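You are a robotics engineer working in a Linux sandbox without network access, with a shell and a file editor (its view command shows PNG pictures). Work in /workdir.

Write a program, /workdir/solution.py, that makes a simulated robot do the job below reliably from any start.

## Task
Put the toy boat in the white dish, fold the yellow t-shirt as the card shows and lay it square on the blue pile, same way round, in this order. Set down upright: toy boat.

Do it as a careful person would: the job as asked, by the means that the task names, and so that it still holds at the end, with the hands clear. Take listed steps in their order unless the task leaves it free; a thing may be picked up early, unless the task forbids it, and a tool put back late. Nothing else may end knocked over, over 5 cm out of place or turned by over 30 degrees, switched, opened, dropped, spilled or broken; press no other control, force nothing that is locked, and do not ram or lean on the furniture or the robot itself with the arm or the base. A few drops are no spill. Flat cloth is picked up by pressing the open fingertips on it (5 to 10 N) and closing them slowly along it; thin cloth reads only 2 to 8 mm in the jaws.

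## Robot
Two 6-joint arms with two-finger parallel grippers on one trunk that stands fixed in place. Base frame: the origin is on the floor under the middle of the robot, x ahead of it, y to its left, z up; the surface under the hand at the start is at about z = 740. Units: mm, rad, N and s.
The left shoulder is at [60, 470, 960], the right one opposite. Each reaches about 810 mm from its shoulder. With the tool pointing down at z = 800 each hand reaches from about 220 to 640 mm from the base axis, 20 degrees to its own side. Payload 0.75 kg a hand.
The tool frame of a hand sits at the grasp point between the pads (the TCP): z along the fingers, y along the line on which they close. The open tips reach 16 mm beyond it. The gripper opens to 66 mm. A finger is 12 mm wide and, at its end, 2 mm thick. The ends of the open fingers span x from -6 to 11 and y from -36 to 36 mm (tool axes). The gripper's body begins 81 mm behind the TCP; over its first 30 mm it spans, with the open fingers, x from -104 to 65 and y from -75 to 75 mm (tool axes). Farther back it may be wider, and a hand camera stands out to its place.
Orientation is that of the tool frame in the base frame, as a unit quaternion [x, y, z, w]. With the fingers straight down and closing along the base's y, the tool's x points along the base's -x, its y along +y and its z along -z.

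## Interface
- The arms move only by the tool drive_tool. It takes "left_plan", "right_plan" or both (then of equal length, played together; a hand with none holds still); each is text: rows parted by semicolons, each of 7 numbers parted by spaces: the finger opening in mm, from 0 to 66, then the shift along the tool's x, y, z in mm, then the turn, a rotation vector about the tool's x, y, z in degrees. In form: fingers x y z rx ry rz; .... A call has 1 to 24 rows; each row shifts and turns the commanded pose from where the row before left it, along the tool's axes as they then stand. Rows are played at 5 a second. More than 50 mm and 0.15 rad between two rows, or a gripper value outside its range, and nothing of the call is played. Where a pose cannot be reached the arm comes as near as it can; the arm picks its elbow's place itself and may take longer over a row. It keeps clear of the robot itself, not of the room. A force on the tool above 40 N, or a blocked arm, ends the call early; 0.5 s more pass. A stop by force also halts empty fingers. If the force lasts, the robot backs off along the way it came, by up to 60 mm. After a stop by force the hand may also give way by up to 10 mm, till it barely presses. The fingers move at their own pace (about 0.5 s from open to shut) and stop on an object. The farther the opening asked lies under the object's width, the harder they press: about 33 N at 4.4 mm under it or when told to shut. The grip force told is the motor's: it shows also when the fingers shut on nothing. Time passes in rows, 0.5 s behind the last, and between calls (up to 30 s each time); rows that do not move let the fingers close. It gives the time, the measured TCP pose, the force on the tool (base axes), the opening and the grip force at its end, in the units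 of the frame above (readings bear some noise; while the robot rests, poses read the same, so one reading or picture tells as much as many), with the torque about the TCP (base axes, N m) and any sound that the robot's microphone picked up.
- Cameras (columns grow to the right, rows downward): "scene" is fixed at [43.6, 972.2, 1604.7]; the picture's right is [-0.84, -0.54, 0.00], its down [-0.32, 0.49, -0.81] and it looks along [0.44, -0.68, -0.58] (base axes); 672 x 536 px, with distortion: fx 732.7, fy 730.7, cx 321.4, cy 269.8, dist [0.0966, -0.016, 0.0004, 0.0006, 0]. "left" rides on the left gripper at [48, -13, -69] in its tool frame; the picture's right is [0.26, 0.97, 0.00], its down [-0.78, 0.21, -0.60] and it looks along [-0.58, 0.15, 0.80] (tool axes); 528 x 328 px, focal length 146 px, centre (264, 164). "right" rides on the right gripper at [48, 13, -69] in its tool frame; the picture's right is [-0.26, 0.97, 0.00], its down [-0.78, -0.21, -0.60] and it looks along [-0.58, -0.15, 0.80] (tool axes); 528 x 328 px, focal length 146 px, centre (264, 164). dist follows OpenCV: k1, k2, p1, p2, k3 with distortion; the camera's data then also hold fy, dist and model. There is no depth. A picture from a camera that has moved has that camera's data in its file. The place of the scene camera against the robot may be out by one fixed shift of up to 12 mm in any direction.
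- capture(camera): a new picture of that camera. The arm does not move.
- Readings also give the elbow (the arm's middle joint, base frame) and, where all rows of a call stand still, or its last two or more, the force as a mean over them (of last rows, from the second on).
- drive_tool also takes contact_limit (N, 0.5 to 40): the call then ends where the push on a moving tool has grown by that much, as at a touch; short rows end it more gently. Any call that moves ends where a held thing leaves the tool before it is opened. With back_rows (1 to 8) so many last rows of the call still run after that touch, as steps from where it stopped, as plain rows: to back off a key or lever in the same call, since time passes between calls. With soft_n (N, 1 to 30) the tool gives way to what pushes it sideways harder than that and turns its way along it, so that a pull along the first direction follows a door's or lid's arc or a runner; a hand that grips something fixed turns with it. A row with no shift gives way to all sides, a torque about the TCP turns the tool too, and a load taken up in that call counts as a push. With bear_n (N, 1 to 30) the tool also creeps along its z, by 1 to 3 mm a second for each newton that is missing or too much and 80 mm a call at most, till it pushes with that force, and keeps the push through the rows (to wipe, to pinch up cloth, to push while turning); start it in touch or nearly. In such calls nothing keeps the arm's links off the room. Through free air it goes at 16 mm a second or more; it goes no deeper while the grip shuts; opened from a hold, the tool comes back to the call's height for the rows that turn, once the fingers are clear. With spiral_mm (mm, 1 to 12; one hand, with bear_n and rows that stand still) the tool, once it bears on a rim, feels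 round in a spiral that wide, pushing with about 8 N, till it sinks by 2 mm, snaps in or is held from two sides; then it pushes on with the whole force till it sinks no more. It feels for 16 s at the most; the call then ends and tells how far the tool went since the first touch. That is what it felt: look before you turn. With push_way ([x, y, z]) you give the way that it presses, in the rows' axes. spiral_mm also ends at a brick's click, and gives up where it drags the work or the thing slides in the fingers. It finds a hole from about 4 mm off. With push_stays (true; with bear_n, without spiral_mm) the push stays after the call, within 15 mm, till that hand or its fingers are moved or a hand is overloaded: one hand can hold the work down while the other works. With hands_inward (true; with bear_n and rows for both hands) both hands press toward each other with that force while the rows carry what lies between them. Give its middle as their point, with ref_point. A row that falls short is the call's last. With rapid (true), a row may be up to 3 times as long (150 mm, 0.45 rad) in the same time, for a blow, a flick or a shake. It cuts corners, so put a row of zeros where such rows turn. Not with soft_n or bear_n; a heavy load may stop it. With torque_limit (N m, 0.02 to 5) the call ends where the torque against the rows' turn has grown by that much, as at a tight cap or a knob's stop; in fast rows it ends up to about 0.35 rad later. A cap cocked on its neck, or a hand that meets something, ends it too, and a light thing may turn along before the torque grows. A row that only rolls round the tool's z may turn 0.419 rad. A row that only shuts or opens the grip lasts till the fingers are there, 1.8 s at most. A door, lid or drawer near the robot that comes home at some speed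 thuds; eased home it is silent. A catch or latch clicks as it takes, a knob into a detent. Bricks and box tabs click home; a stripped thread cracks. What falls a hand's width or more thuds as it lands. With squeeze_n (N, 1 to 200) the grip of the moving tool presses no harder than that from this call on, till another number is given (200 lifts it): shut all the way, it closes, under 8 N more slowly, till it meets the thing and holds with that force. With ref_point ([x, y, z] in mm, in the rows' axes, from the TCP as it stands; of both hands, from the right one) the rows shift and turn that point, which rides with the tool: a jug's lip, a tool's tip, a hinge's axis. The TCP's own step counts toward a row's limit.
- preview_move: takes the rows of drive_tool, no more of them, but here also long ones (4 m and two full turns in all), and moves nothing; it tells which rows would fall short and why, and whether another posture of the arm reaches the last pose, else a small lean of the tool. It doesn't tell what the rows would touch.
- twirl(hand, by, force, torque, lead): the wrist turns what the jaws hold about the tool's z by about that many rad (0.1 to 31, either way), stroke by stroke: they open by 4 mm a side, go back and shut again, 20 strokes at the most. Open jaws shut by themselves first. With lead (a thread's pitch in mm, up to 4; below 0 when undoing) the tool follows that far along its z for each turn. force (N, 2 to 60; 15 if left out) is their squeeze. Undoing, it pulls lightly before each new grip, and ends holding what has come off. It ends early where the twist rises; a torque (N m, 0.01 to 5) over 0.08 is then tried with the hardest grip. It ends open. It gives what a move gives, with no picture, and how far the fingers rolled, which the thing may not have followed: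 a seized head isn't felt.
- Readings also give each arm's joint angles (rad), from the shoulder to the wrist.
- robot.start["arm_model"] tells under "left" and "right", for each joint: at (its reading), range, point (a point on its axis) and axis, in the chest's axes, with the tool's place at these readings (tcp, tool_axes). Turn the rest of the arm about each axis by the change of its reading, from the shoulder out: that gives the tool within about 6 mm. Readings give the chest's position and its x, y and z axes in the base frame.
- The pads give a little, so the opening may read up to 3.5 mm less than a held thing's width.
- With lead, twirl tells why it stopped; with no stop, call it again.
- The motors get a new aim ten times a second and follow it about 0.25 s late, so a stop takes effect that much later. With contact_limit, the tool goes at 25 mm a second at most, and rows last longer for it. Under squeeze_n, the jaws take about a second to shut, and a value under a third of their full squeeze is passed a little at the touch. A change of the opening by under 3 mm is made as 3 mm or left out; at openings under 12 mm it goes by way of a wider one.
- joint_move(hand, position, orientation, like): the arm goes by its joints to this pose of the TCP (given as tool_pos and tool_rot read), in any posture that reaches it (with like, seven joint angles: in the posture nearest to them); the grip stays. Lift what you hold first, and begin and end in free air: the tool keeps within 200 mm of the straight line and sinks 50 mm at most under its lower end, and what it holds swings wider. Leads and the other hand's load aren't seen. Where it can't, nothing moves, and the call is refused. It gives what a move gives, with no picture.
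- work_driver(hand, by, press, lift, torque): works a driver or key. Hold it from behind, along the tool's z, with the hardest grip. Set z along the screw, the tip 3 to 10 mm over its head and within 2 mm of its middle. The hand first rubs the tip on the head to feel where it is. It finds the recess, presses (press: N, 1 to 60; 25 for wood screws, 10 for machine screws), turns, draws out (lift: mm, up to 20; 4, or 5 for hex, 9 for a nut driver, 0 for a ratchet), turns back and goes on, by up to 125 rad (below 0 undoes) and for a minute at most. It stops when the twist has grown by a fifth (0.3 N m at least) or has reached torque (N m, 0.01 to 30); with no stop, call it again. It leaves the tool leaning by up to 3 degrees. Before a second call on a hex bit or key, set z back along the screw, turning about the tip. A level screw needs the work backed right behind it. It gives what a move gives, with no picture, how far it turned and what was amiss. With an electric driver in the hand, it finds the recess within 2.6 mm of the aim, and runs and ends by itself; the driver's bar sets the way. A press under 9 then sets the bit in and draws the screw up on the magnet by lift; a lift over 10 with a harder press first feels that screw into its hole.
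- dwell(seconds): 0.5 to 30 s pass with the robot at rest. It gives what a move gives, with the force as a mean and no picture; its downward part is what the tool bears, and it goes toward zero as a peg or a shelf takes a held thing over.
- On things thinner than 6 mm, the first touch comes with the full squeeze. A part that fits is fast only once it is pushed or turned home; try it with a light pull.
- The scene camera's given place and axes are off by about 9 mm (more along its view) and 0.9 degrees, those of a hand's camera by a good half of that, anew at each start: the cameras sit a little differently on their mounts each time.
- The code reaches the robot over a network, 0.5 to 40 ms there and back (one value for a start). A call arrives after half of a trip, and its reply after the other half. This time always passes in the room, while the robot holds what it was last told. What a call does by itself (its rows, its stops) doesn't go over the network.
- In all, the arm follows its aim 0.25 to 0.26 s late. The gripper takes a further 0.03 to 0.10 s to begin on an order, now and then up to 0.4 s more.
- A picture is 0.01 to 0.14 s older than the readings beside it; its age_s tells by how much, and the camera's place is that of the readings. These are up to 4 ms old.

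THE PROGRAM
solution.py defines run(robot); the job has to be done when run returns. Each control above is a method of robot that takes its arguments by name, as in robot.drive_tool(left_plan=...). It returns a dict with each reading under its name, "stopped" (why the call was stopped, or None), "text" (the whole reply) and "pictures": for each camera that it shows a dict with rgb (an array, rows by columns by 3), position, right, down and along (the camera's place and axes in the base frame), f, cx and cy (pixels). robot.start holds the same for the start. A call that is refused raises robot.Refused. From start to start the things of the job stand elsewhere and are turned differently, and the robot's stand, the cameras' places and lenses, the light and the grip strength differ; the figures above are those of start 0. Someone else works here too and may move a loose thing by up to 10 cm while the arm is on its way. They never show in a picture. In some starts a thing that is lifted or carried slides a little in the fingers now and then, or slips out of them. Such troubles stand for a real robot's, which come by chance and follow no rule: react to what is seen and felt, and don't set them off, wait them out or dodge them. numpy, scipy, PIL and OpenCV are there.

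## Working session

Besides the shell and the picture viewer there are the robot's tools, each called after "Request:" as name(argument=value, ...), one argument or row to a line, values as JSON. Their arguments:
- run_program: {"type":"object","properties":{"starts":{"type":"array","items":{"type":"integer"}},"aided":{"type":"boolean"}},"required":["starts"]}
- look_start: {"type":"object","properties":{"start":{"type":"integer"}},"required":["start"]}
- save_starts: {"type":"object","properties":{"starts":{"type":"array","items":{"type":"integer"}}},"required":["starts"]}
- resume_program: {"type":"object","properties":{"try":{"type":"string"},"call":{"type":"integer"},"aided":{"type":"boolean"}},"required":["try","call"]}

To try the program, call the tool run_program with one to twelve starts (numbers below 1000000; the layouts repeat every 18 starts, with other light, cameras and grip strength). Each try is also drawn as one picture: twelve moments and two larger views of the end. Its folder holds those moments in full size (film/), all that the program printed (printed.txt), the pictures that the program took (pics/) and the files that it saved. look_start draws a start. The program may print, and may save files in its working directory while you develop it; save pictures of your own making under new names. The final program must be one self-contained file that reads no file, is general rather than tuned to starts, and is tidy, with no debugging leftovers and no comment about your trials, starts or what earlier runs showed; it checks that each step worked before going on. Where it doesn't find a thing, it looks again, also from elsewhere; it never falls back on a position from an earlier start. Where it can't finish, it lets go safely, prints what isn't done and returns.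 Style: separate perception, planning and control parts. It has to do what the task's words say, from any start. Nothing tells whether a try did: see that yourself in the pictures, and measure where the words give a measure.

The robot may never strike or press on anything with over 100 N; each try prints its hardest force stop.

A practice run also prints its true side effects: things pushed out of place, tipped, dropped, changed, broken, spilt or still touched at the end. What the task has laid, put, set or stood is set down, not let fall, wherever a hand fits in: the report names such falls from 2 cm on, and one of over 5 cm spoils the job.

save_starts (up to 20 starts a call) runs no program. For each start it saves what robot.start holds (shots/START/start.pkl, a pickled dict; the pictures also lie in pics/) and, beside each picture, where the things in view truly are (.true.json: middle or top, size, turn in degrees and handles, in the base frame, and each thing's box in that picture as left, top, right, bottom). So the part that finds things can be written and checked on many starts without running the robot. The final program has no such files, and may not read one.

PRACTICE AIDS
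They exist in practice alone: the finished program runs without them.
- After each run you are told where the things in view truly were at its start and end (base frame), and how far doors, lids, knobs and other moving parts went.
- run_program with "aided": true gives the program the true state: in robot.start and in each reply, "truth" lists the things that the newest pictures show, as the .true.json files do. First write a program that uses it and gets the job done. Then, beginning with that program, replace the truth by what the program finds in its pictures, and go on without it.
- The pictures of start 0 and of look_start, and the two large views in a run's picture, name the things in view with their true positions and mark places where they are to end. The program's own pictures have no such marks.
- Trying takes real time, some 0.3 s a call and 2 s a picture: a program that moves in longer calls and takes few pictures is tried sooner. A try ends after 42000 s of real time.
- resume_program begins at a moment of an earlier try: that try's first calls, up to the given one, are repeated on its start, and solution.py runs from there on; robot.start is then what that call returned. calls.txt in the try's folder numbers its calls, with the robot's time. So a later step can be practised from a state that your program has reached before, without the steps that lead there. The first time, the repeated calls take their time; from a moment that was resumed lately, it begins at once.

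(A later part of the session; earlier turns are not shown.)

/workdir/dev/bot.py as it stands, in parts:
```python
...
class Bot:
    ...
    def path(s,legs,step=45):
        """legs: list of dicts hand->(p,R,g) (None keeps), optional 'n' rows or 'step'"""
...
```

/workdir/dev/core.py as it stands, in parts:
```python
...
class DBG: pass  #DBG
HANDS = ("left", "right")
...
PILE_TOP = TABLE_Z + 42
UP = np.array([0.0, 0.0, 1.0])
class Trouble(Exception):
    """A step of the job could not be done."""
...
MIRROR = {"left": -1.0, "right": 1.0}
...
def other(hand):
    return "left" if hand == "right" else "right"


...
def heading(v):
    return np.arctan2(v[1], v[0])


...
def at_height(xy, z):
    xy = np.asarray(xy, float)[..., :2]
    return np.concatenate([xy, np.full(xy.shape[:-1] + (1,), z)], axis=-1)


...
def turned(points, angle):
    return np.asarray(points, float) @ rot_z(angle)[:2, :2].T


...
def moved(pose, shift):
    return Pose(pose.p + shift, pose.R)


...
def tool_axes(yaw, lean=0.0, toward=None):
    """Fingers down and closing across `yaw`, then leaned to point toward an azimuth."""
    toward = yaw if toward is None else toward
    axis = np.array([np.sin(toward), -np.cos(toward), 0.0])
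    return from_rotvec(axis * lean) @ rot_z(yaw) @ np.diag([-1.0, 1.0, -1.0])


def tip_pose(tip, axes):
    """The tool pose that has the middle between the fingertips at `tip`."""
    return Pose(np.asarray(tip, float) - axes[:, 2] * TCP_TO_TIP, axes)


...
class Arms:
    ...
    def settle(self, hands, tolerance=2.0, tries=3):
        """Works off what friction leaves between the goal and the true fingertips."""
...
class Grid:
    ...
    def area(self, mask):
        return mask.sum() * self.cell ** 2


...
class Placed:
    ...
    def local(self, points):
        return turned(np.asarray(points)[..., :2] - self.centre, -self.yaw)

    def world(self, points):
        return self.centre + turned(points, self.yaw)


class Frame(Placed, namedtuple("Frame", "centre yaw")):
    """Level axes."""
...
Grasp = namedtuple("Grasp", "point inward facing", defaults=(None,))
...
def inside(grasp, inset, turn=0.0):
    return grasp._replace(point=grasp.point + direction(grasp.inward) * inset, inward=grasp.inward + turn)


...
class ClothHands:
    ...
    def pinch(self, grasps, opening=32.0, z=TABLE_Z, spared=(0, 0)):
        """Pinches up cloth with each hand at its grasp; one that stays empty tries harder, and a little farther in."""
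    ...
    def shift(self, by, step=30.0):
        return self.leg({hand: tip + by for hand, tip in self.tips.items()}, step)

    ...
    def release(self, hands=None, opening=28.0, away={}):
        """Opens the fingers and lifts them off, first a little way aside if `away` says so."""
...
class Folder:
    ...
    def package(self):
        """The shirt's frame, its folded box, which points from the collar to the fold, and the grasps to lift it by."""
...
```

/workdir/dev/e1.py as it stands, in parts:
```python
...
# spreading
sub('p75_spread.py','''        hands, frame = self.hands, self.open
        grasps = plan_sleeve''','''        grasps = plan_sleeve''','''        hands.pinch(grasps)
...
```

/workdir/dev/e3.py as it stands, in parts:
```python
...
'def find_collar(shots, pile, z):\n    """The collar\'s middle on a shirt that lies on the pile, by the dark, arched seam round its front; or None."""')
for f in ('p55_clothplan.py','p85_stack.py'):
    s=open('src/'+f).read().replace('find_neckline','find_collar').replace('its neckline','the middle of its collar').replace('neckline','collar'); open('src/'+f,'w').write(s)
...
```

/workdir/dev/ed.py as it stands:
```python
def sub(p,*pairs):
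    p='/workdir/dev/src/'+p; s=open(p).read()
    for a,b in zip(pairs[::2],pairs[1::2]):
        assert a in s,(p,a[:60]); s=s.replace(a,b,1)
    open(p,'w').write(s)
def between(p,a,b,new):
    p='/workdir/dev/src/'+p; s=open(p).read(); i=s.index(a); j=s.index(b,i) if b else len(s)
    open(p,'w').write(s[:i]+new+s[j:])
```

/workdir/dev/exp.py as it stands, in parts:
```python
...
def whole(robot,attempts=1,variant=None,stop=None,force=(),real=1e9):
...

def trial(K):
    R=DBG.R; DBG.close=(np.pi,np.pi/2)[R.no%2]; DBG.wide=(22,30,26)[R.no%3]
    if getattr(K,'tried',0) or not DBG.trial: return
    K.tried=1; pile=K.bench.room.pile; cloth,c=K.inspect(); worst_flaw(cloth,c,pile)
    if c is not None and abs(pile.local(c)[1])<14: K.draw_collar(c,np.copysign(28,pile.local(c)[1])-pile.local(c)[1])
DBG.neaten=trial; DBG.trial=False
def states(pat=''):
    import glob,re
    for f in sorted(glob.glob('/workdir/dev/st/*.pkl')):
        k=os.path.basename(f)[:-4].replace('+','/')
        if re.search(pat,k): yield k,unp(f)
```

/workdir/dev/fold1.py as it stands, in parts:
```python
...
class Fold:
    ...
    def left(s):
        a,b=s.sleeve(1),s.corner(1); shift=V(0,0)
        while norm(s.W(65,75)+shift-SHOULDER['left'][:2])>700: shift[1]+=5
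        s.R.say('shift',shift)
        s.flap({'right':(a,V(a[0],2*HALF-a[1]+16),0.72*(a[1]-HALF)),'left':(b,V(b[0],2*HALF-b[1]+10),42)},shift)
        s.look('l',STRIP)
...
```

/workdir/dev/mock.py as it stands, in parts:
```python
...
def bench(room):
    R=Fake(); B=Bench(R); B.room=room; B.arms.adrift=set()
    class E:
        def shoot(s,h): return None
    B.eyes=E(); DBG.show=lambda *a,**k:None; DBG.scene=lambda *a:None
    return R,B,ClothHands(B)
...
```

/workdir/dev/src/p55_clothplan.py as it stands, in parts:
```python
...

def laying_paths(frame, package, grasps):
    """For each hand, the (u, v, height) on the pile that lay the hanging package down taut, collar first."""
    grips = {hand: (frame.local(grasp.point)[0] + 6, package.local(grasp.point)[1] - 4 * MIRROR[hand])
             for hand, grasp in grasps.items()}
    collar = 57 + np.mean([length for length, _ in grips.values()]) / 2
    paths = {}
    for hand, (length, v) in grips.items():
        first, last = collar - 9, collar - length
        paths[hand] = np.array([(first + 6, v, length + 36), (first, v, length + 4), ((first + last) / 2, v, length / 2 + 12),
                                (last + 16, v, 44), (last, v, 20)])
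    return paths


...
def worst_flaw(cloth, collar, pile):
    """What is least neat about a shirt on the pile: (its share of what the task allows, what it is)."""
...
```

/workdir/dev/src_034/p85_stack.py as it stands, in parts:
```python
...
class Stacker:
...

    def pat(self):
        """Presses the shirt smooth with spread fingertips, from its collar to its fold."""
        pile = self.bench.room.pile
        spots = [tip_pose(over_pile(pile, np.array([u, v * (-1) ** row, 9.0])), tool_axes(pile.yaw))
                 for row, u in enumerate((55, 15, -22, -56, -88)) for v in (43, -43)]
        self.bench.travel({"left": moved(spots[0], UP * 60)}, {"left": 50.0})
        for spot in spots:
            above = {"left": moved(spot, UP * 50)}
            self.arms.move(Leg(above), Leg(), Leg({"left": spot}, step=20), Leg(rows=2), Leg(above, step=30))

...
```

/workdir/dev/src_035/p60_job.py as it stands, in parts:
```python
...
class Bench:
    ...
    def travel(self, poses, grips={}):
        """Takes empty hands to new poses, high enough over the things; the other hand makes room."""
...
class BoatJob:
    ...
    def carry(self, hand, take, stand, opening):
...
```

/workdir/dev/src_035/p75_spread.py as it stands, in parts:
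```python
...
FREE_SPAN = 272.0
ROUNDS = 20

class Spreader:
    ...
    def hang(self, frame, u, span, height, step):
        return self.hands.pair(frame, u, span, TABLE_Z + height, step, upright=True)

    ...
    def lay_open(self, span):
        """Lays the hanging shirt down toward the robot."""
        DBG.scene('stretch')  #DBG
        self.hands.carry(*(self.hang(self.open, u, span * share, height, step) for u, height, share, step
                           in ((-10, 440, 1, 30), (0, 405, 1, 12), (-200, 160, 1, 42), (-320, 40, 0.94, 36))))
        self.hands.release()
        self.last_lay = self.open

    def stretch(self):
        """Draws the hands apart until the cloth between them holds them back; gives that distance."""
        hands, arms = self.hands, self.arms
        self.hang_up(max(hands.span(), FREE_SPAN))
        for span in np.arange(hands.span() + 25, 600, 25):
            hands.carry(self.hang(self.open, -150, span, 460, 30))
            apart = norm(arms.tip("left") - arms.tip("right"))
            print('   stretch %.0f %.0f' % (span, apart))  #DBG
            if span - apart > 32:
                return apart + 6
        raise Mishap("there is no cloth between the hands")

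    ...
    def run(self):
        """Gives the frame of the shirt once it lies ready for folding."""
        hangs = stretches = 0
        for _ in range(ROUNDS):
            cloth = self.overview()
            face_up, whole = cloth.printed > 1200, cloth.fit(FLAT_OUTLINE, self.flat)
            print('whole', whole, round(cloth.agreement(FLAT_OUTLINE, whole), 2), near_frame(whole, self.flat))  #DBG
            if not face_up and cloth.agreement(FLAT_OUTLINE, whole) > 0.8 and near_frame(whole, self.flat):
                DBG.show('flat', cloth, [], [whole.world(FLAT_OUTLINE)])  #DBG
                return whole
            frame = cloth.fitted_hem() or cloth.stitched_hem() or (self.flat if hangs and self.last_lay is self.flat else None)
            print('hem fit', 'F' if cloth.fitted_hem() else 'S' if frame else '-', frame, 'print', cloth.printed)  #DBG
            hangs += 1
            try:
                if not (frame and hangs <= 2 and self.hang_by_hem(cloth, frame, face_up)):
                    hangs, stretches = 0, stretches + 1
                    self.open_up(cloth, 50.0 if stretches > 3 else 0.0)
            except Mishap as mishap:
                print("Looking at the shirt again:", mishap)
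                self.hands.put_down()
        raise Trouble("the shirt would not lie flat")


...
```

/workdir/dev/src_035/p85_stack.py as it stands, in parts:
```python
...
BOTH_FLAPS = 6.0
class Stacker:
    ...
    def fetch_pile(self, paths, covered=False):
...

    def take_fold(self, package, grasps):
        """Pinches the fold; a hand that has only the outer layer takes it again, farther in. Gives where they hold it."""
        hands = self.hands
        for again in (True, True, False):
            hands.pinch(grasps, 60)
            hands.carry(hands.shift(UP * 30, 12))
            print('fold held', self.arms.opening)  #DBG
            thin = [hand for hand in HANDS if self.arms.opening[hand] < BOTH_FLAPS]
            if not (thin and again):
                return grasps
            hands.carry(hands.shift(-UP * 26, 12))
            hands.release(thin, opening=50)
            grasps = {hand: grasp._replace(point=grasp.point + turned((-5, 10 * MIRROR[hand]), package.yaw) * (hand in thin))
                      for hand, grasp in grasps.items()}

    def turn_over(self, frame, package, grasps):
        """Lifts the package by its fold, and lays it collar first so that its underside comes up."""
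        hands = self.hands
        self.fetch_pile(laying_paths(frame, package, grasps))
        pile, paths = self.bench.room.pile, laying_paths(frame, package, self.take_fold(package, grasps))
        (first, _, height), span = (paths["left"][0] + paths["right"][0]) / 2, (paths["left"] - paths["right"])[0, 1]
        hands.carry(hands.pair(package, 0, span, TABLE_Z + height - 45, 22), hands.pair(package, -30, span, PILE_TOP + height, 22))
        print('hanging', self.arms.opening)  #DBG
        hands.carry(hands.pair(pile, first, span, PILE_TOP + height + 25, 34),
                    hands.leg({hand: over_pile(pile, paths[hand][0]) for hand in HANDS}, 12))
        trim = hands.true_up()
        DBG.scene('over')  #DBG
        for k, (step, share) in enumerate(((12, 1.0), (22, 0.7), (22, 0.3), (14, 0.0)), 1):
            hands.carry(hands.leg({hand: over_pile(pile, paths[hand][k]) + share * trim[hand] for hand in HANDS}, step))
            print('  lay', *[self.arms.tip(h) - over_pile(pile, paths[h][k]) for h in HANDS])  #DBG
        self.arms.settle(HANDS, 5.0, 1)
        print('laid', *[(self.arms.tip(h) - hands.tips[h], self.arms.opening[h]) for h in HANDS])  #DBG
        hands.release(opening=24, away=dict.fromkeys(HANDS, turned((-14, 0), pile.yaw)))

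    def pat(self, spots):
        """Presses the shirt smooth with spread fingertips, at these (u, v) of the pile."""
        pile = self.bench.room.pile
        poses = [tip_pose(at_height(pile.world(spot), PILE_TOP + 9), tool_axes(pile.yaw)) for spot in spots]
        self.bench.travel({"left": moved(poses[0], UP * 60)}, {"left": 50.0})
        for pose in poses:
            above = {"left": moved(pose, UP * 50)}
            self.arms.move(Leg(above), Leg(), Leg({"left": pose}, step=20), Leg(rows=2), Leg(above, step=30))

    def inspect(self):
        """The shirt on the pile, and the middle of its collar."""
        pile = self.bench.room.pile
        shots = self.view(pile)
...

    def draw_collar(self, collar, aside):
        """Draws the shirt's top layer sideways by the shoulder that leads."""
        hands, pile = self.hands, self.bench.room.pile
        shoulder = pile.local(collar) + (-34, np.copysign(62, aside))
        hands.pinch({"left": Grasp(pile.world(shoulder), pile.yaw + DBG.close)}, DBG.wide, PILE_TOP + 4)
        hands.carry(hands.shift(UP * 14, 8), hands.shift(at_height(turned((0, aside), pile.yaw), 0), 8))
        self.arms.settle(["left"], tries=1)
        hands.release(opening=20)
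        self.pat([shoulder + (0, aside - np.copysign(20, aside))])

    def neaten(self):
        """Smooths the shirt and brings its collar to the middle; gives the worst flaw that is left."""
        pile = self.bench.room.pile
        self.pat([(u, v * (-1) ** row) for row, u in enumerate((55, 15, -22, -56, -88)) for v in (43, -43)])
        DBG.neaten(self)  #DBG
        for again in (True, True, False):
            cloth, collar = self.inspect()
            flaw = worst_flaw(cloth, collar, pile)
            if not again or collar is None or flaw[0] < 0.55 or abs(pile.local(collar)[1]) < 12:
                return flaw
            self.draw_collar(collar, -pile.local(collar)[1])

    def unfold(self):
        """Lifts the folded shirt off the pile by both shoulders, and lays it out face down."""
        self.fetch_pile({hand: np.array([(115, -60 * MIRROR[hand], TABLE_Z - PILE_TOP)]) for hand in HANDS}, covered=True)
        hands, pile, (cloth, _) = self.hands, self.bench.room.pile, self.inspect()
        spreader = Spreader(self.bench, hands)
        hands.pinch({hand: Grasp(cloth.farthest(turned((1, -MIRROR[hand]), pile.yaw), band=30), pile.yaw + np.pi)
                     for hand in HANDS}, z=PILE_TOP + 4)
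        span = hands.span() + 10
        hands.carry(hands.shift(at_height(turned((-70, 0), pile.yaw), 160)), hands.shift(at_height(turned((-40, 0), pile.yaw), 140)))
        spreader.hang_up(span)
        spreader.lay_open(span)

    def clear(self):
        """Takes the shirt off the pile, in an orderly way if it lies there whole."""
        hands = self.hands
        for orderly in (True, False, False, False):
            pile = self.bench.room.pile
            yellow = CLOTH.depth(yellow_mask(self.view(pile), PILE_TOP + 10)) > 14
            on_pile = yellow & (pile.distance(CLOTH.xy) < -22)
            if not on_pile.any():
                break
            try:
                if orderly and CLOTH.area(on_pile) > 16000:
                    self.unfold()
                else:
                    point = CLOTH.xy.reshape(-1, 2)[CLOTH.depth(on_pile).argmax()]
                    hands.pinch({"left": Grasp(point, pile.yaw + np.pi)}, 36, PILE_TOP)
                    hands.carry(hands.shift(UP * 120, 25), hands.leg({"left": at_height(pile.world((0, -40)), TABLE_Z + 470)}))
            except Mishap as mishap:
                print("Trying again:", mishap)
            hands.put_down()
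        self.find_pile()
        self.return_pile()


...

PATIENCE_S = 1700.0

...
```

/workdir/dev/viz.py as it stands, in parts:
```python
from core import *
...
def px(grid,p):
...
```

```bash
cd /workdir/dev; python3 - <<'E'
from ed import *
sub('p75_spread.py','ROUNDS = 20','GIVE_UP_S = 2200.0',
'''        self.hands.carry(*(self.hang(self.open, u, span * share, height, step) for u, height, share, step
                           in ((-10, 440, 1, 30), (0, 405, 1, 12), (-200, 160, 1, 42), (-320, 40, 0.94, 36))))
''','''        slack = span - 0.1 * max(span - 200, 0)
        self.hands.carry(*(self.hang(self.open, *stage) for stage
                           in ((-10, span, 440, 30), (0, span, 405, 12), (-200, span, 160, 42), (-320, slack, 40, 36))))
''',
'''        for span in np.arange(hands.span() + 25, 600, 25):
''','''        free_lag = 14.0
        for span in np.arange(hands.span() + 20, 600, 20):
''',
'''            if span - apart > 32:
                return apart + 6
''','''            free_lag = min(free_lag, span - apart)
            if span - apart > free_lag + 15:
                return apart + 12
''',
'''        for _ in range(ROUNDS):
''','''        while self.arms.time < GIVE_UP_S:
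            DBG.round(self)  #DBG
''')
between('p55_clothplan.py','def laying_paths','    paths = {}','''def laying_paths(collar, holds):
    """For each hand, the (u, v, height) on the pile that lay the package down taut, collar first.

    It hangs from `holds`, {hand: point}, with the collar straight under their middle.
    """
    frame = Frame(collar, heading(sum(holds.values()) / 2 - collar))
    grips = {hand: frame.local(point) + (6, -4 * MIRROR[hand]) for hand, point in holds.items()}
    far_end = 55 + np.mean([length for length, _ in grips.values()]) / 2
''')
sub('p55_clothplan.py','first, last = collar - 9, collar - length','first, last = far_end - 9, far_end - length')
between('p85_stack.py','    def take_fold','        (first, _, height), span','''    def take_fold(self, package, grasps):
        """Pinches the fold; a hand that has only the outer layer takes it again, farther in.

        Gives where the hands hold it: the thicker pinch has gathered more of the package's length.
        """
        hands, opening = self.hands, self.arms.opening
        for again in (True, True, False):
            hands.pinch(grasps, 60)
            hands.carry(hands.shift(UP * 30, 12))
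            print('fold held', self.arms.opening)  #DBG
            thin = [hand for hand in HANDS if opening[hand] < BOTH_FLAPS]
            if not (thin and again):
                gathered = {hand: np.clip(2.3 * (opening[hand] - opening[other(hand)]), -5, 5) for hand in HANDS}
                return {hand: inside(grasps[hand], gathered[hand]).point for hand in HANDS}
            hands.carry(hands.shift(-UP * 26, 12))
            hands.release(thin, opening=50)
            grasps = {hand: grasp._replace(point=grasp.point + turned((-5, 10 * MIRROR[hand]), package.yaw) * (hand in thin))
                      for hand, grasp in grasps.items()}

    def turn_over(self, frame, package, grasps):
        """Lifts the package by its fold, and lays it collar first so that its underside comes up."""
        hands = self.hands
        self.fetch_pile(laying_paths(frame.centre, {hand: grasp.point for hand, grasp in grasps.items()}))
        pile, paths = self.bench.room.pile, laying_paths(frame.centre, self.take_fold(package, grasps))
''')
between('p85_stack.py','    def pat(','        self.bench.travel({"left": moved(poses[0]','''    def pat(self):
        """Presses the shirt smooth with spread fingertips, from the collar to the fold."""
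        pile = self.bench.room.pile
        poses = [tip_pose(at_height(pile.world((u, v * (-1) ** row)), PILE_TOP + 9), tool_axes(pile.yaw))
                 for row, u in enumerate((55, 15, -22, -56, -88)) for v in (43, -43)]
''')
between('p85_stack.py','    def draw_collar','    def unfold','''    def draw_collar(self, collar, aside):
        """Draws the shirt's top layer sideways by the shoulder that leads."""
        hands, pile = self.hands, self.bench.room.pile
        shoulder = collar + turned((-34, np.copysign(62, aside)), pile.yaw)
        hands.pinch({"left": Grasp(shoulder, pile.yaw + np.pi)}, 26, PILE_TOP + 4)
        hands.carry(hands.shift(UP * 14, 8), hands.shift(at_height(turned((DBG.ahead * abs(aside), aside + 3), pile.yaw), 0), 8))
        self.arms.settle(["left"], tries=1)
        hands.release(opening=20)

    def neaten(self):
        """Smooths the shirt and brings its collar to the middle; gives the worst flaw that is left."""
        pile = self.bench.room.pile
        for again in (True, False):
            self.pat()
            cloth, collar = self.inspect()
            flaw = worst_flaw(cloth, collar, pile)
            if again and DBG.neaten(self, collar): continue  #DBG
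            if not again or collar is None or flaw[0] < 0.6 or abs(pile.local(collar)[1]) < 13:
                return flaw
            self.draw_collar(collar, np.clip(-0.85 * pile.local(collar)[1], -24, 24))

''')
sub('p85_stack.py','CLOTH.area(on_pile) > 16000','CLOTH.area(on_pile) > 10000','PATIENCE_S = 1700.0','PATIENCE_S = 1500.0')
E
python3 - <<'E'
s=open('/workdir/dev/exp.py').read()
i=s.index('def trial(K)'); j=s.index('def states')
s=s[:i]+'''def trial(K,c):
    DBG.ahead=(0,-0.4,0.3)[DBG.R.no%3]
    if getattr(K,'tried',0) or not DBG.trial or c is None: return
    K.tried=1; v=K.bench.room.pile.local(c)[1]; print('TRIAL',v,DBG.ahead); K.draw_collar(c,-np.copysign(21,v)); return True
def _round(S):
    S.n=getattr(S,'n',0)+1
    if S.n>DBG.rounds: raise Trouble('dev round limit')
DBG.neaten=trial; DBG.trial=False; DBG.round=_round; DBG.rounds=99
'''+s[j:]
open('/workdir/dev/exp.py','w').write(s)
E
python3 build.py; cat t14.py | head -70; cat src/p60_job.py | sed -n 1,125p
```

```text
from mock import *
rng=np.random.default_rng(int(sys.argv[1]) if len(sys.argv)>1 else 0)
for s,room in {n%18:r for n,r in sorted(pickle.load(open('rooms2.pkl','rb')).items())}.items():
    R,B,C=bench(room); o=io.StringIO(); err=''; t0=time.time(); DBG.variant=s%3; DBG.lift_first=s%2; DBG.R=R; R.truth={}
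    with contextlib.redirect_stdout(o):
        try:
            S=Spreader(B,C); f=S.flat
            hf=Frame(np.array([720.,-150])+rng.normal(0,15,2),np.pi+rng.normal(0,0.2))
            S.lay_flat(plan_hem_grasps(fake(hf.world(SHIRT_FOOTPRINT)),room,hf,True)) if takeable(room,plan_hem_grasps(fake(hf.world(SHIRT_FOOTPRINT)),room,hf,True)) else print('nolay again')
            f=Frame(f.centre+rng.normal(0,8,2)+(14,-15),f.yaw+rng.normal(0.04,0.03))
            F=Folder(B,C,f)
            def look(outline):
                F.view(90); F.view(340)
                F.cloth=fake(F.frame.world(SHIRT_FOOTPRINT if outline is not STRIP_OUTLINE else [(0,93),(430,73),(430,-70),(0,-93),(100,-115),(150,-93)][:4]))
            F.look=look; F.sides(); F.trim(); F.hem(); f=F.frame
            box=Box(f.world((112,0)),f.yaw,V(222,182)); c=fake(box.corners()); c.shots=[]; C0=core.Cloth; core.Cloth=lambda *a: c
            pk=F.package(); core.Cloth=C0
            K=Stacker(B,C); K.find_pile=lambda covered=0: K.view(B.room.pile); K.turn_over(*pk); K.view(B.room.pile); R.no=s; DBG.close=(np.pi,np.pi/2)[s%2]; DBG.wide=26; DBG.neaten=lambda K:0; it=iter([25,-25,0,0,0]); K.inspect=lambda: (K.view(B.room.pile),(fake(B.room.pile.world([(112,50),(85,93),(-110,93),(-110,-93),(85,-93),(112,-50)])),B.room.pile.world((95,next(it)))))[1]; core.worst_flaw=lambda *a:(1,''); K.neaten()
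            d=B.room.pile.local(K.home.centre)[1] if K.home else 0
            p=B.room.pile; core.yellow_mask=lambda *a,it=iter([CLOTH.fill(p.corners())]): next(it,np.zeros(CLOTH.shape,bool))
            pp=K.push_pile; ds=[]; K.push_pile=lambda pl:(pp(pl),ds.append(round(K.home.local(pl.centre)[1]))); K.clear(); K.return_pile(); B.withdraw()
            err=' off %.0f %s q5 %.2f'%(d,ds,max(abs(inverse(h,p[h])[5]) for p in R.trace for h in HANDS))+''.join(l for l in o.getvalue().splitlines() if 'again' in l)
        except Exception as e: err=' '.join(l.split(', in ')[-1] for l in traceback.format_exc().splitlines() if ', in ' in l)+repr(e)+o.getvalue()[-200:]
    print(s,f.centre,round(np.degrees(f.yaw)),'t %.0f held %.0f near %.0f'%(R.t,R.held,min([hand_gap(*p.values()) for p in R.trace]+[999])),round(time.time()-t0,1),err)
# ======================================================================================
# The job: looking round
# ======================================================================================

# x, distance to the hand's own side, z, then yaw, lean and its azimuth in degrees inward
SURVEY_VIEWS = [(330, 170, 1090, 0, 8, 0), (400, 170, 1090, 10, 35, 10), (340, 160, 960, -30, 35, -5),
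                (460, 190, 970, 45, 25, 50), (400, 320, 1100, 55, 35, 60), (310, 290, 990, 85, 25, 40),
                (400, 350, 950, 15, 35, 45), (340, 410, 1110, 0, 15, 0), (450, 250, 1060, -25, 25, 10),
                (250, 170, 1070, 10, 0, 0)]
SURVEY_SHIFTS = [(0, 0, 0), (35, 50, 30), (20, -50, 60)]
TRAVEL_STEP = 75.0


def survey_pose(hand, view):
    x, side, z, *angles = view
    yaw, lean, toward = np.radians(angles)
    return Pose(np.array([x, -MIRROR[hand] * side, z], float),
                tool_axes(MIRROR[hand] * yaw, lean, MIRROR[hand] * toward))


def parked(hand):
    return survey_pose(hand, (330, 370, 1000, 15, 0, 0))


class Bench:
    """The robot at its table: arms, cameras and what stands where."""

    def __init__(self, robot):
        self.arms = Arms(robot)
        self.eyes = self.room = None
        self.busy = set()

    def survey(self):
        """Calibrates arms and cameras on a round of pictures, and finds the things in them."""
        arms = self.arms
        for hand in HANDS:
            arms.anchor(hand, survey_pose(hand, SURVEY_VIEWS[0]))
        for shift in SURVEY_SHIFTS:
            shots = []
            for view in SURVEY_VIEWS:
                arms.go({hand: moved(survey_pose(hand, view), np.array(shift)) for hand in HANDS})
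                shots += [arms.capture(hand) for hand in HANDS]
            matches = Matches(shots)
            errors, agreeing = calibrate(matches)
            if agreeing >= 200:
                arms.set_offsets({hand: errors[hand][:6] for hand in HANDS})
                self.eyes = Eyes(arms, shots, errors)
                self.dump = (shots, errors, matches.points())  #DBG
                self.room = find_room(shots, matches.points())
                if self.room is not None:
                    return shots
        raise Trouble("the table, the card, the pile or the dish can't be made out")

    def travel(self, poses, grips={}):
        """Takes empty hands to new poses, high enough over the things; the other hand makes room."""
        arms, poses = self.arms, dict(poses)
        for hand in list(poses):
            if other(hand) not in set(poses) | self.busy and norm(arms.goal[other(hand)].p - poses[hand].p) < 420:
                poses[other(hand)] = parked(other(hand))
        for hand in arms.adrift & set(poses):
            arms.move(Leg({hand: moved(arms.goal[hand], UP * max(TABLE_Z + 150 - arms.goal[hand].p[2], 0))}))
            arms.anchor(hand, arms.goal[hand])
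        try:
            self._hop(poses, grips)
        except OutOfReach:
            self._hop({hand: parked(hand) for hand in poses}, {})
            self._hop(poses, grips)

    def _hop(self, poses, grips):
        arms, legs = self.arms, []
        for share in (0.15, 0.85):
            via = {}
            for hand, pose in poses.items():
                between = blend(arms.goal[hand], pose, share)
                floor = TABLE_Z + min(125, 30 + 0.6 * norm((pose.p - arms.goal[hand].p)[:2]))
                via[hand] = moved(between, UP * max(floor - between.p[2], 0))
            legs.append(Leg(via, grips if share > 0.5 else {}, TRAVEL_STEP))
        arms.move(*legs, Leg(poses, step=40), Leg())

    def look(self, targets, distance, yaw=None):
        """One picture for each hand and its target."""
        self.travel({hand: view_pose(hand, target, distance, yaw) for hand, target in targets.items()},
                    dict.fromkeys(targets, OPEN))
        return [self.eyes.shoot(hand) for hand in targets]

    def withdraw(self):
        self.travel({hand: parked(hand) for hand in HANDS}, dict.fromkeys(HANDS, OPEN))


# ======================================================================================
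# The job: the boat
# ======================================================================================

SEARCH_SPOTS = [(450, -250), (450, 0), (450, 250), (560, -350), (600, -100), (600, 200), (300, -150), (400, -500)]


class BoatJob:
    """Stands the boat in the dish; where one hand can't reach both, the other takes over on the way."""

    def __init__(self, bench, shots):
        self.bench, self.arms = bench, bench.arms
        self.shirt = find_yellow(shots, bench.room, TABLE_Z + 25)
        boat = find_boat(shots, BENCH)
        self.near = boat.centre if boat else np.array(SEARCH_SPOTS[0])
        self.nudged = self.stood = False

    def locate(self, name, find, near, distance):
        """Measures a thing from close above; if it isn't near, looks all over the table for it."""
        spots, target, close = iter([near, *np.array(SEARCH_SPOTS)]), near, True
        for _ in range(14):
            shots = self.bench.look({nearest_hand(target): at_height(target, DECK_Z)}, distance if close else 380)
            thing = find(shots, Grid.around(target, 150, 1.25) if close else BENCH)
            if thing and close and norm(thing.centre - target) < 40:
                return thing
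            target, close = thing.centre if thing else next(spots, None), thing is not None
            if target is None:
                break
        raise Trouble(f"the {name} can't be found")

    def locate_dish(self):
        room = self.bench.room
        dish = self.locate("dish", lambda shots, grid: find_dish(shots, grid, [room.card, room.pile]), room.dish.centre, 290)
        print('dish', dish, DBG.R.truth.get('white dish', {}).get('centre'))  #DBG
        self.bench.room = room._replace(dish=dish)
```

```bash
cd /workdir/dev; sed -i 's/DBG.neaten=lambda K:0;/DBG.neaten=lambda *a:0; DBG.ahead=0.3;/' t14.py; python3 t14.py 1; cp -r src src_036; cat > ../solution.py <<'E'
import sys; sys.path.insert(0,'/workdir/dev')
from exp import *
def run(robot):
    DBG.rounds=10; DBG.trial=True
    whole(robot,2,force=range(1000),real=9500)
E
cat harness.py | head -60
```

```text
0 [ 221.4 -217.8] 31 t 303 held 75 near 21 5.9  off 130 [-172, 0] q5 2.35
1 [ 229.6 -227.4] 31 t 302 held 77 near 15 5.3  off 46 [-92, 0] q5 2.25
2 [ 228.7 -244.7] 30 t 300 held 76 near 15 5.0  off 22 [-64, 0] q5 2.28
3 [ 224.6 -259.4] 34 t 292 held 77 near 12 5.1  off 0 [-50, 0] q5 2.60
4 [ 197.4 -246.3] 29 t 268 held 75 near 14 5.1  off 0 [] q5 2.37
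5 [ 230.4 -230.4] 31 t 303 held 77 near 14 5.3  off 70 [-120, 0] q5 2.27
6 [ 234.7 -249.6] 31 t 290 held 77 near 14 4.9  off 0 [-26, 0] q5 2.42
7 [ 231.3 -226.5] 29 t 305 held 76 near 14 5.3  off 110 [-160, 0] q5 2.36
8 [ 228.3 -218.5] 29 t 307 held 76 near 15 5.8  off 170 [-216, 0] q5 2.36
9 [ 229.8 -236.9] 30 t 303 held 76 near 14 5.1  off 90 [-136, 0] q5 2.27
10 [ 230.3 -220.3] 29 t 303 held 77 near 15 5.6  off 94 [-136, 0] q5 2.23
11 [ 226.4 -230.7] 33 t 303 held 77 near 15 5.7  off 78 [-124, 0] q5 2.26
12 [ 220.7 -241.3] 31 t 292 held 77 near 14 5.3  off 0 [-46, 0] q5 2.60
13 [ 234.3 -239.3] 30 t 302 held 77 near 15 5.0  off 38 [-84, 0] q5 2.26
15 [ 227.4 -224. ] 31 t 304 held 77 near 16 5.7  off 74 [-124, 0] q5 2.34
16 [ 211.1 -212.3] 27 t 303 held 77 near 15 5.6  off 82 [-124, 0] q5 2.27
17 [ 233.1 -230.5] 32 t 304 held 77 near 15 5.5  off 122 [-164, 0] q5 2.24
14 [ 236.8 -245.1] 32 t 269 held 76 near 16 4.9  off 0 [] q5 2.36
import re,os,sys,time,pickle,json
os.environ['OMP_NUM_THREADS']=os.environ['OPENBLAS_NUM_THREADS']='1'
import numpy as np, cv2
cv2.setNumThreads(1)
np.set_printoptions(precision=1,suppress=True,linewidth=220)
class Spy:
    def __init__(s,robot):
        s._r=robot; s.start=robot.start; s.Refused=robot.Refused; s.n=0; s.t0=time.time(); s.t=robot.start.get('time_s',0)
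        s.truth={}; s._truth(robot.start); s.f=open('calls.log','w',buffering=1); s.limit=1e9; s.tx=open('texts.log','w',buffering=1)
        sys.stdout=open('out.txt','w',buffering=1)
        s.no=int(os.getcwd().split('start')[-1].split('_')[0])
    def _truth(s,r):
        seen=set()
        for t in r.get('truth',[]):
            k=t['name']+('_top' if 'top' in t else '')
            if k=='folded blue t-shirt' and t['centre'][2]<760: continue
            s.truth[k]=t
    def __getattr__(s,name):
        f=getattr(s._r,name)
        def g(**kw):
            if time.time()-s.t0>s.limit: raise SystemExit
            r=f(**kw); s.n+=1; s._truth(r); s.t=r.get('time_s',s.t); s.last=r
            s.f.write(json.dumps(dict(n=s.n,name=name,real=round(time.time()-s.t0,1),kw=kw,r={k:v for k,v in r.items() if k not in('pictures','text','truth')},shirt=s.truth.get('yellow t-shirt') if name=='capture' else None))+'\n')
            if name!='capture': s.tx.write(f'{s.n} {name} '+' '.join(k for k in kw if 'plan' not in k)+' | '+' / '.join(l for l in r.get('text','').split('\n') if not re.match(r'(left|right|chest|time_s|truth)[_ :]',l))[:600]+'\n')
            if r.get('stopped'): s.say('STOPPED',r['stopped'])
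            return r
        return g
    def say(s,*a): print(f'[{s.n} t={s.t} r={time.time()-s.t0:.0f}]',*a)
```

Request:
run_program(
  starts=[126,127,128,130,131,132,133,137,138,140,141,142],
  aided=true,
)

```text
start 126: the program ran to its end; ended at 767 s after 577 calls; force stops 0; side effects: none; picture: runs/036_start126/film.png
truly, at the start (base frame, mm): toy boat middle [544.0, -12.0, 757.0], turned -153.0 degrees; white dish top [562.0, 216.0, 745.0], turned -91.0 degrees; yellow t-shirt middle [347.0, -11.0, 768.0], its own corners (two of the hem, then the upper outer ends) [[291.0, 22.0, 742.0], [296.0, -70.0, 742.0], [319.0, -104.0, 741.0], [326.0, 79.0, 741.0]], the middle of its top edge [439.0, -57.0, 742.0], 21% lying open; folded blue t-shirt middle [356.0, 272.0, 771.0], turned -77.0 degrees; folded blue t-shirt middle [358.0, 270.0, 750.0], turned -80.0 degrees; white dish middle [562.0, 216.0, 751.0], turned -91.0 degrees
truly, at the end (base frame, mm): toy boat middle [564.0, 216.0, 762.0], turned 154.0 degrees; white dish top [561.0, 216.0, 745.0], turned -91.0 degrees; yellow t-shirt middle [349.0, 269.0, 793.0], its own corners (two of the hem, then the upper outer ends) [[435.0, 330.0, 789.0], [434.0, 253.0, 787.0], [354.0, 266.0, 789.0], [364.0, 323.0, 796.0]], the middle of its top edge [459.0, 308.0, 784.0], 27% lying open; folded blue t-shirt middle [363.0, 271.0, 771.0], turned -76.0 degrees; folded blue t-shirt middle [367.0, 274.0, 750.0], turned -75.0 degrees; white dish middle [561.0, 216.0, 751.0], turned -91.0 degrees

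start 127: the program ran to its end; ended at 766 s after 590 calls; force stops 0; side effects: none; picture: runs/036_start127/film.png
truly, at the start (base frame, mm): toy boat middle [510.0, -177.0, 757.0], turned 30.0 degrees; white dish top [571.0, 226.0, 745.0], turned -113.0 degrees; yellow t-shirt middle [418.0, -13.0, 768.0], its own corners (two of the hem, then the upper outer ends) [[352.0, -5.0, 742.0], [395.0, -86.0, 742.0], [429.0, -108.0, 741.0], [361.0, 62.0, 741.0]], the middle of its top edge [519.0, -16.0, 742.0], 20% lying open; folded blue t-shirt middle [343.0, 288.0, 771.0], turned -94.0 degrees; folded blue t-shirt middle [342.0, 276.0, 750.0], turned -96.0 degrees; white dish middle [571.0, 226.0, 751.0], turned -113.0 degrees
truly, at the end (base frame, mm): toy boat middle [571.0, 229.0, 762.0], turned -25.0 degrees; white dish top [571.0, 226.0, 745.0], turned -113.0 degrees; yellow t-shirt middle [322.0, 293.0, 795.0], its own corners (two of the hem, then the upper outer ends) [[409.0, 322.0, 783.0], [390.0, 264.0, 787.0], [364.0, 288.0, 790.0], [349.0, 327.0, 798.0]], the middle of its top edge [448.0, 309.0, 783.0], 27% lying open; folded blue t-shirt middle [338.0, 290.0, 771.0], turned -91.0 degrees; folded blue t-shirt middle [340.0, 289.0, 750.0], turned -92.0 degrees; white dish middle [571.0, 226.0, 751.0], turned -113.0 degrees

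start 128: the program ran to its end; ended at 784 s after 569 calls; force stops 0; side effects: none; picture: runs/036_start128/film.png
truly, at the start (base frame, mm): toy boat middle [470.0, -258.0, 757.0], turned 90.0 degrees; white dish top [627.0, 130.0, 745.0], turned -109.0 degrees; yellow t-shirt middle [367.0, -85.0, 768.0], its own corners (two of the hem, then the upper outer ends) [[309.0, -54.0, 742.0], [319.0, -146.0, 742.0], [343.0, -179.0, 741.0], [341.0, 5.0, 741.0]], the middle of its top edge [461.0, -125.0, 742.0], 20% lying open; folded blue t-shirt middle [360.0, 198.0, 771.0], turned -80.0 degrees; folded blue t-shirt middle [362.0, 196.0, 750.0], turned -82.0 degrees; white dish middle [627.0, 130.0, 751.0], turned -109.0 degrees
truly, at the end (base frame, mm): toy boat middle [629.0, 129.0, 762.0], turned -31.0 degrees; white dish top [628.0, 132.0, 745.0], turned -109.0 degrees; yellow t-shirt middle [355.0, 203.0, 793.0], its own corners (two of the hem, then the upper outer ends) [[434.0, 277.0, 787.0], [412.0, 199.0, 797.0], [424.0, 148.0, 783.0], [384.0, 259.0, 795.0]], the middle of its top edge [467.0, 254.0, 774.0], 30% lying open; folded blue t-shirt middle [356.0, 198.0, 771.0], turned -77.0 degrees; folded blue t-shirt middle [358.0, 203.0, 750.0], turned -78.0 degrees

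start 130: the program ran to its end; ended at 755 s after 591 calls; force stops 0; side effects: none; picture: runs/036_start130/film.png
truly, at the start (base frame, mm): toy boat middle [478.0, -294.0, 757.0], turned 48.0 degrees; white dish top [644.0, -90.0, 745.0], turned -106.0 degrees; yellow t-shirt middle [288.0, -103.0, 768.0], its own corners (two of the hem, then the upper outer ends) [[265.0, -41.0, 742.0], [211.0, -115.0, 742.0], [207.0, -156.0, 741.0], [329.0, -19.0, 741.0]], the middle of its top edge [329.0, -196.0, 742.0], 21% lying open; folded blue t-shirt middle [547.0, 131.0, 771.0], turned -133.0 degrees; folded blue t-shirt middle [540.0, 125.0, 750.0], turned -136.0 degrees; folding card middle [712.0, -322.0, 872.0], turned -131.0 degrees; white dish middle [644.0, -90.0, 751.0], turned -106.0 degrees
truly, at the end (base frame, mm): toy boat middle [673.0, -98.0, 762.0], turned 37.0 degrees; white dish top [677.0, -101.0, 745.0], turned -104.0 degrees; yellow t-shirt middle [374.0, -214.0, 746.0], its own corners (two of the hem, then the upper outer ends) [[487.0, 11.0, 746.0], [629.0, -250.0, 742.0], [385.0, -439.0, 741.0], [215.0, -152.0, 741.0]], the middle of its top edge [203.0, -280.0, 742.0], 87% lying open; folded blue t-shirt middle [552.0, 147.0, 771.0], turned -131.0 degrees; folded blue t-shirt middle [546.0, 131.0, 750.0], turned -136.0 degrees; folding card middle [712.0, -322.0, 872.0], turned -131.0 degrees

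start 131: the program ran to its end; ended at 778 s after 586 calls; force stops 0; side effects: none; picture: runs/036_start131/film.png
truly, at the start (base frame, mm): toy boat middle [421.0, -201.0, 757.0], turned -129.0 degrees; white dish top [651.0, 177.0, 745.0], turned -124.0 degrees; yellow t-shirt middle [362.0, -39.0, 768.0], its own corners (two of the hem, then the upper outer ends) [[301.0, -14.0, 742.0], [320.0, -104.0, 742.0], [347.0, -134.0, 741.0], [327.0, 48.0, 741.0]], the middle of its top edge [458.0, -70.0, 742.0], 20% lying open; folded blue t-shirt middle [342.0, 315.0, 771.0], turned -92.0 degrees; folded blue t-shirt middle [341.0, 304.0, 750.0], turned -95.0 degrees
truly, at the end (base frame, mm): toy boat middle [652.0, 177.0, 762.0], turned 152.0 degrees; white dish top [650.0, 177.0, 745.0], turned -124.0 degrees; yellow t-shirt middle [326.0, 309.0, 793.0], its own corners (two of the hem, then the upper outer ends) [[423.0, 375.0, 787.0], [395.0, 257.0, 786.0], [342.0, 318.0, 787.0], [388.0, 344.0, 788.0]], the middle of its top edge [451.0, 310.0, 783.0], 30% lying open; folded blue t-shirt middle [338.0, 314.0, 771.0], turned -90.0 degrees; folded blue t-shirt middle [340.0, 316.0, 750.0], turned -90.0 degrees

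start 132: the program ran to its end; ended at 736 s after 566 calls; force stops 0; side effects: none; picture: runs/036_start132/film.png
truly, at the start (base frame, mm): toy boat middle [508.0, -210.0, 757.0], turned 146.0 degrees; white dish top [580.0, 152.0, 745.0], turned -73.0 degrees; yellow t-shirt middle [397.0, -59.0, 768.0], its own corners (two of the hem, then the upper outer ends) [[341.0, -26.0, 742.0], [346.0, -118.0, 742.0], [369.0, -152.0, 741.0], [376.0, 31.0, 741.0]], the middle of its top edge [489.0, -105.0, 742.0], 20% lying open; folded blue t-shirt middle [350.0, 206.0, 771.0], turned -94.0 degrees; folded blue t-shirt middle [348.0, 194.0, 750.0], turned -96.0 degrees; white dish middle [580.0, 152.0, 751.0], turned -73.0 degrees
truly, at the end (base frame, mm): toy boat middle [581.0, 156.0, 762.0], turned -30.0 degrees; white dish top [582.0, 153.0, 745.0], turned -72.0 degrees; yellow t-shirt middle [345.0, 201.0, 794.0], its own corners (two of the hem, then the upper outer ends) [[406.0, 244.0, 786.0], [393.0, 125.0, 784.0], [382.0, 209.0, 793.0], [376.0, 273.0, 799.0]], the middle of its top edge [469.0, 183.0, 776.0], 30% lying open; folded blue t-shirt middle [350.0, 206.0, 771.0], turned -94.0 degrees; folded blue t-shirt middle [348.0, 194.0, 750.0], turned -96.0 degrees; white dish middle [582.0, 153.0, 751.0], turned -72.0 degrees

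start 133: the program ran to its end; ended at 807 s after 623 calls; force stops 0; side effects: none; picture: runs/036_start133/film.png
truly, at the start (base frame, mm): toy boat middle [415.0, -81.0, 757.0], turned -151.0 degrees; white dish top [664.0, 261.0, 745.0], turned -88.0 degrees; yellow t-shirt middle [339.0, 81.0, 768.0], its own corners (two of the hem, then the upper outer ends) [[286.0, 119.0, 742.0], [284.0, 27.0, 742.0], [303.0, -9.0, 741.0], [325.0, 173.0, 741.0]], the middle of its top edge [426.0, 29.0, 742.0], 21% lying open; folded blue t-shirt middle [396.0, 371.0, 771.0], turned -107.0 degrees; folded blue t-shirt middle [391.0, 364.0, 750.0], turned -110.0 degrees
truly, at the end (base frame, mm): toy boat middle [670.0, 260.0, 762.0], turned 161.0 degrees; white dish top [664.0, 261.0, 745.0], turned -88.0 degrees; yellow t-shirt middle [425.0, -221.0, 744.0], its own corners (two of the hem, then the upper outer ends) [[540.0, 4.0, 747.0], [686.0, -256.0, 743.0], [383.0, -436.0, 760.0], [236.0, -75.0, 748.0]], the middle of its top edge [259.0, -321.0, 742.0], 92% lying open; folded blue t-shirt middle [402.0, 364.0, 771.0], turned -106.0 degrees; folded blue t-shirt middle [403.0, 362.0, 750.0], turned -106.0 degrees; white dish middle [664.0, 261.0, 751.0], turned -88.0 degrees

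start 137: the program ran to its end; ended at 786 s after 576 calls; force stops 0; side effects: none; picture: runs/036_start137/film.png
truly, at the start (base frame, mm): toy boat middle [503.0, -167.0, 757.0], turned 130.0 degrees; white dish top [570.0, 132.0, 745.0], turned -58.0 degrees; yellow t-shirt middle [413.0, 27.0, 768.0], its own corners (two of the hem, then the upper outer ends) [[348.0, 20.0, 742.0], [407.0, -50.0, 742.0], [445.0, -64.0, 741.0], [342.0, 87.0, 741.0]], the middle of its top edge [513.0, 45.0, 742.0], 20% lying open; folded blue t-shirt middle [347.0, 306.0, 771.0], turned -90.0 degrees; folded blue t-shirt middle [346.0, 297.0, 750.0], turned -93.0 degrees; white dish middle [570.0, 132.0, 751.0], turned -58.0 degrees
truly, at the end (base frame, mm): toy boat middle [602.0, 148.0, 762.0], turned -29.0 degrees; white dish top [601.0, 147.0, 745.0], turned -55.0 degrees; yellow t-shirt middle [350.0, 306.0, 793.0], its own corners (two of the hem, then the upper outer ends) [[429.0, 340.0, 787.0], [409.0, 256.0, 789.0], [374.0, 278.0, 788.0], [408.0, 347.0, 794.0]], the middle of its top edge [474.0, 304.0, 776.0], 29% lying open; folded blue t-shirt middle [355.0, 306.0, 771.0], turned -88.0 degrees; folded blue t-shirt middle [360.0, 309.0, 750.0], turned -89.0 degrees; white dish middle [601.0, 147.0, 751.0], turned -55.0 degrees

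start 138: the program ran to its end; ended at 718 s after 551 calls; force stops 0; side effects: none; picture: runs/036_start138/film.png
truly, at the start (base frame, mm): toy boat middle [600.0, -210.0, 757.0], turned -110.0 degrees; white dish top [579.0, 171.0, 745.0], turned -88.0 degrees; yellow t-shirt middle [318.0, -35.0, 768.0], its own corners (two of the hem, then the upper outer ends) [[260.0, -4.0, 742.0], [270.0, -96.0, 742.0], [294.0, -129.0, 741.0], [292.0, 55.0, 741.0]], the middle of its top edge [411.0, -76.0, 742.0], 21% lying open; folded blue t-shirt middle [313.0, 236.0, 771.0], turned -85.0 degrees; folded blue t-shirt middle [315.0, 230.0, 750.0], turned -87.0 degrees; white dish middle [579.0, 171.0, 751.0], turned -88.0 degrees; folding card middle [782.0, 43.0, 872.0], turned -95.0 degrees
truly, at the end (base frame, mm): toy boat middle [581.0, 169.0, 762.0], turned 150.0 degrees; white dish top [579.0, 171.0, 745.0], turned -88.0 degrees; yellow t-shirt middle [307.0, 222.0, 794.0], its own corners (two of the hem, then the upper outer ends) [[368.0, 317.0, 787.0], [380.0, 185.0, 788.0], [342.0, 229.0, 790.0], [330.0, 287.0, 793.0]], the middle of its top edge [430.0, 240.0, 782.0], 31% lying open; folded blue t-shirt middle [316.0, 230.0, 771.0], turned -81.0 degrees; folded blue t-shirt middle [316.0, 234.0, 750.0], turned -81.0 degrees; white dish middle [579.0, 171.0, 751.0], turned -88.0 degrees

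start 140: the program ran to its end; ended at 886 s after 682 calls; force stops 0; side effects: none; picture: runs/036_start140/film.png
truly, at the start (base frame, mm): toy boat middle [501.0, -267.0, 757.0], turned -68.0 degrees; white dish top [614.0, 88.0, 745.0], turned -115.0 degrees; yellow t-shirt middle [378.0, -110.0, 768.0], its own corners (two of the hem, then the upper outer ends) [[317.0, -84.0, 742.0], [335.0, -175.0, 742.0], [362.0, -205.0, 741.0], [344.0, -23.0, 741.0]], the middle of its top edge [474.0, -142.0, 742.0], 20% lying open; folded blue t-shirt middle [392.0, 160.0, 771.0], turned -91.0 degrees; folded blue t-shirt middle [391.0, 150.0, 750.0], turned -93.0 degrees; white dish middle [614.0, 88.0, 751.0], turned -115.0 degrees
truly, at the end (base frame, mm): toy boat middle [633.0, 109.0, 762.0], turned -34.0 degrees; white dish top [632.0, 111.0, 745.0], turned -108.0 degrees; yellow t-shirt middle [377.0, 166.0, 793.0], its own corners (two of the hem, then the upper outer ends) [[461.0, 231.0, 786.0], [448.0, 110.0, 786.0], [405.0, 121.0, 795.0], [430.0, 192.0, 790.0]], the middle of its top edge [502.0, 173.0, 773.0], 29% lying open; folded blue t-shirt middle [380.0, 177.0, 771.0], turned -81.0 degrees; folded blue t-shirt middle [392.0, 157.0, 750.0], turned -90.0 degrees

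start 141: the program ran to its end; ended at 707 s after 513 calls; force stops 0; side effects: none; picture: runs/036_start141/film.png
truly, at the start (base frame, mm): toy boat middle [367.0, -94.0, 757.0], turned -129.0 degrees; white dish top [612.0, 208.0, 745.0], turned -81.0 degrees; yellow t-shirt middle [364.0, 86.0, 768.0], its own corners (two of the hem, then the upper outer ends) [[310.0, 124.0, 742.0], [308.0, 32.0, 742.0], [328.0, -4.0, 741.0], [350.0, 178.0, 741.0]], the middle of its top edge [451.0, 34.0, 742.0], 20% lying open; folded blue t-shirt middle [357.0, 343.0, 771.0], turned -103.0 degrees; folded blue t-shirt middle [353.0, 333.0, 750.0], turned -106.0 degrees; white dish middle [612.0, 208.0, 751.0], turned -81.0 degrees
truly, at the end (base frame, mm): toy boat middle [610.0, 214.0, 762.0], turned -26.0 degrees; white dish top [612.0, 208.0, 745.0], turned -81.0 degrees; yellow t-shirt middle [343.0, 343.0, 794.0], its own corners (two of the hem, then the upper outer ends) [[439.0, 367.0, 788.0], [395.0, 286.0, 789.0], [377.0, 348.0, 786.0], [389.0, 342.0, 802.0]], the middle of its top edge [460.0, 318.0, 783.0], 29% lying open; folded blue t-shirt middle [359.0, 341.0, 771.0], turned -102.0 degrees; folded blue t-shirt middle [360.0, 335.0, 750.0], turned -102.0 degrees; white dish middle [612.0, 208.0, 751.0], turned -81.0 degrees

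start 142: the program ran to its end; ended at 817 s after 622 calls; force stops 0; side effects: none; picture: runs/036_start142/film.png
truly, at the start (base frame, mm): toy boat middle [470.0, -204.0, 757.0], turned 123.0 degrees; white dish top [562.0, 176.0, 745.0], turned -74.0 degrees; yellow t-shirt middle [422.0, 36.0, 768.0], its own corners (two of the hem, then the upper outer ends) [[369.0, 74.0, 742.0], [366.0, -17.0, 742.0], [386.0, -53.0, 741.0], [409.0, 129.0, 741.0]], the middle of its top edge [509.0, -17.0, 742.0], 21% lying open; folded blue t-shirt middle [345.0, 276.0, 771.0], turned -83.0 degrees; folded blue t-shirt middle [347.0, 271.0, 750.0], turned -86.0 degrees; white dish middle [562.0, 176.0, 751.0], turned -74.0 degrees
truly, at the end (base frame, mm): toy boat middle [563.0, 179.0, 762.0], turned -47.0 degrees; white dish top [562.0, 176.0, 745.0], turned -74.0 degrees; yellow t-shirt middle [341.0, 271.0, 793.0], its own corners (two of the hem, then the upper outer ends) [[433.0, 311.0, 794.0], [423.0, 237.0, 792.0], [364.0, 273.0, 788.0], [381.0, 330.0, 797.0]], the middle of its top edge [457.0, 280.0, 779.0], 28% lying open; folded blue t-shirt middle [341.0, 273.0, 771.0], turned -81.0 degrees; folded blue t-shirt middle [343.0, 279.0, 750.0], turned -82.0 degrees; white dish middle [562.0, 176.0, 751.0], turned -74.0 degrees
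```

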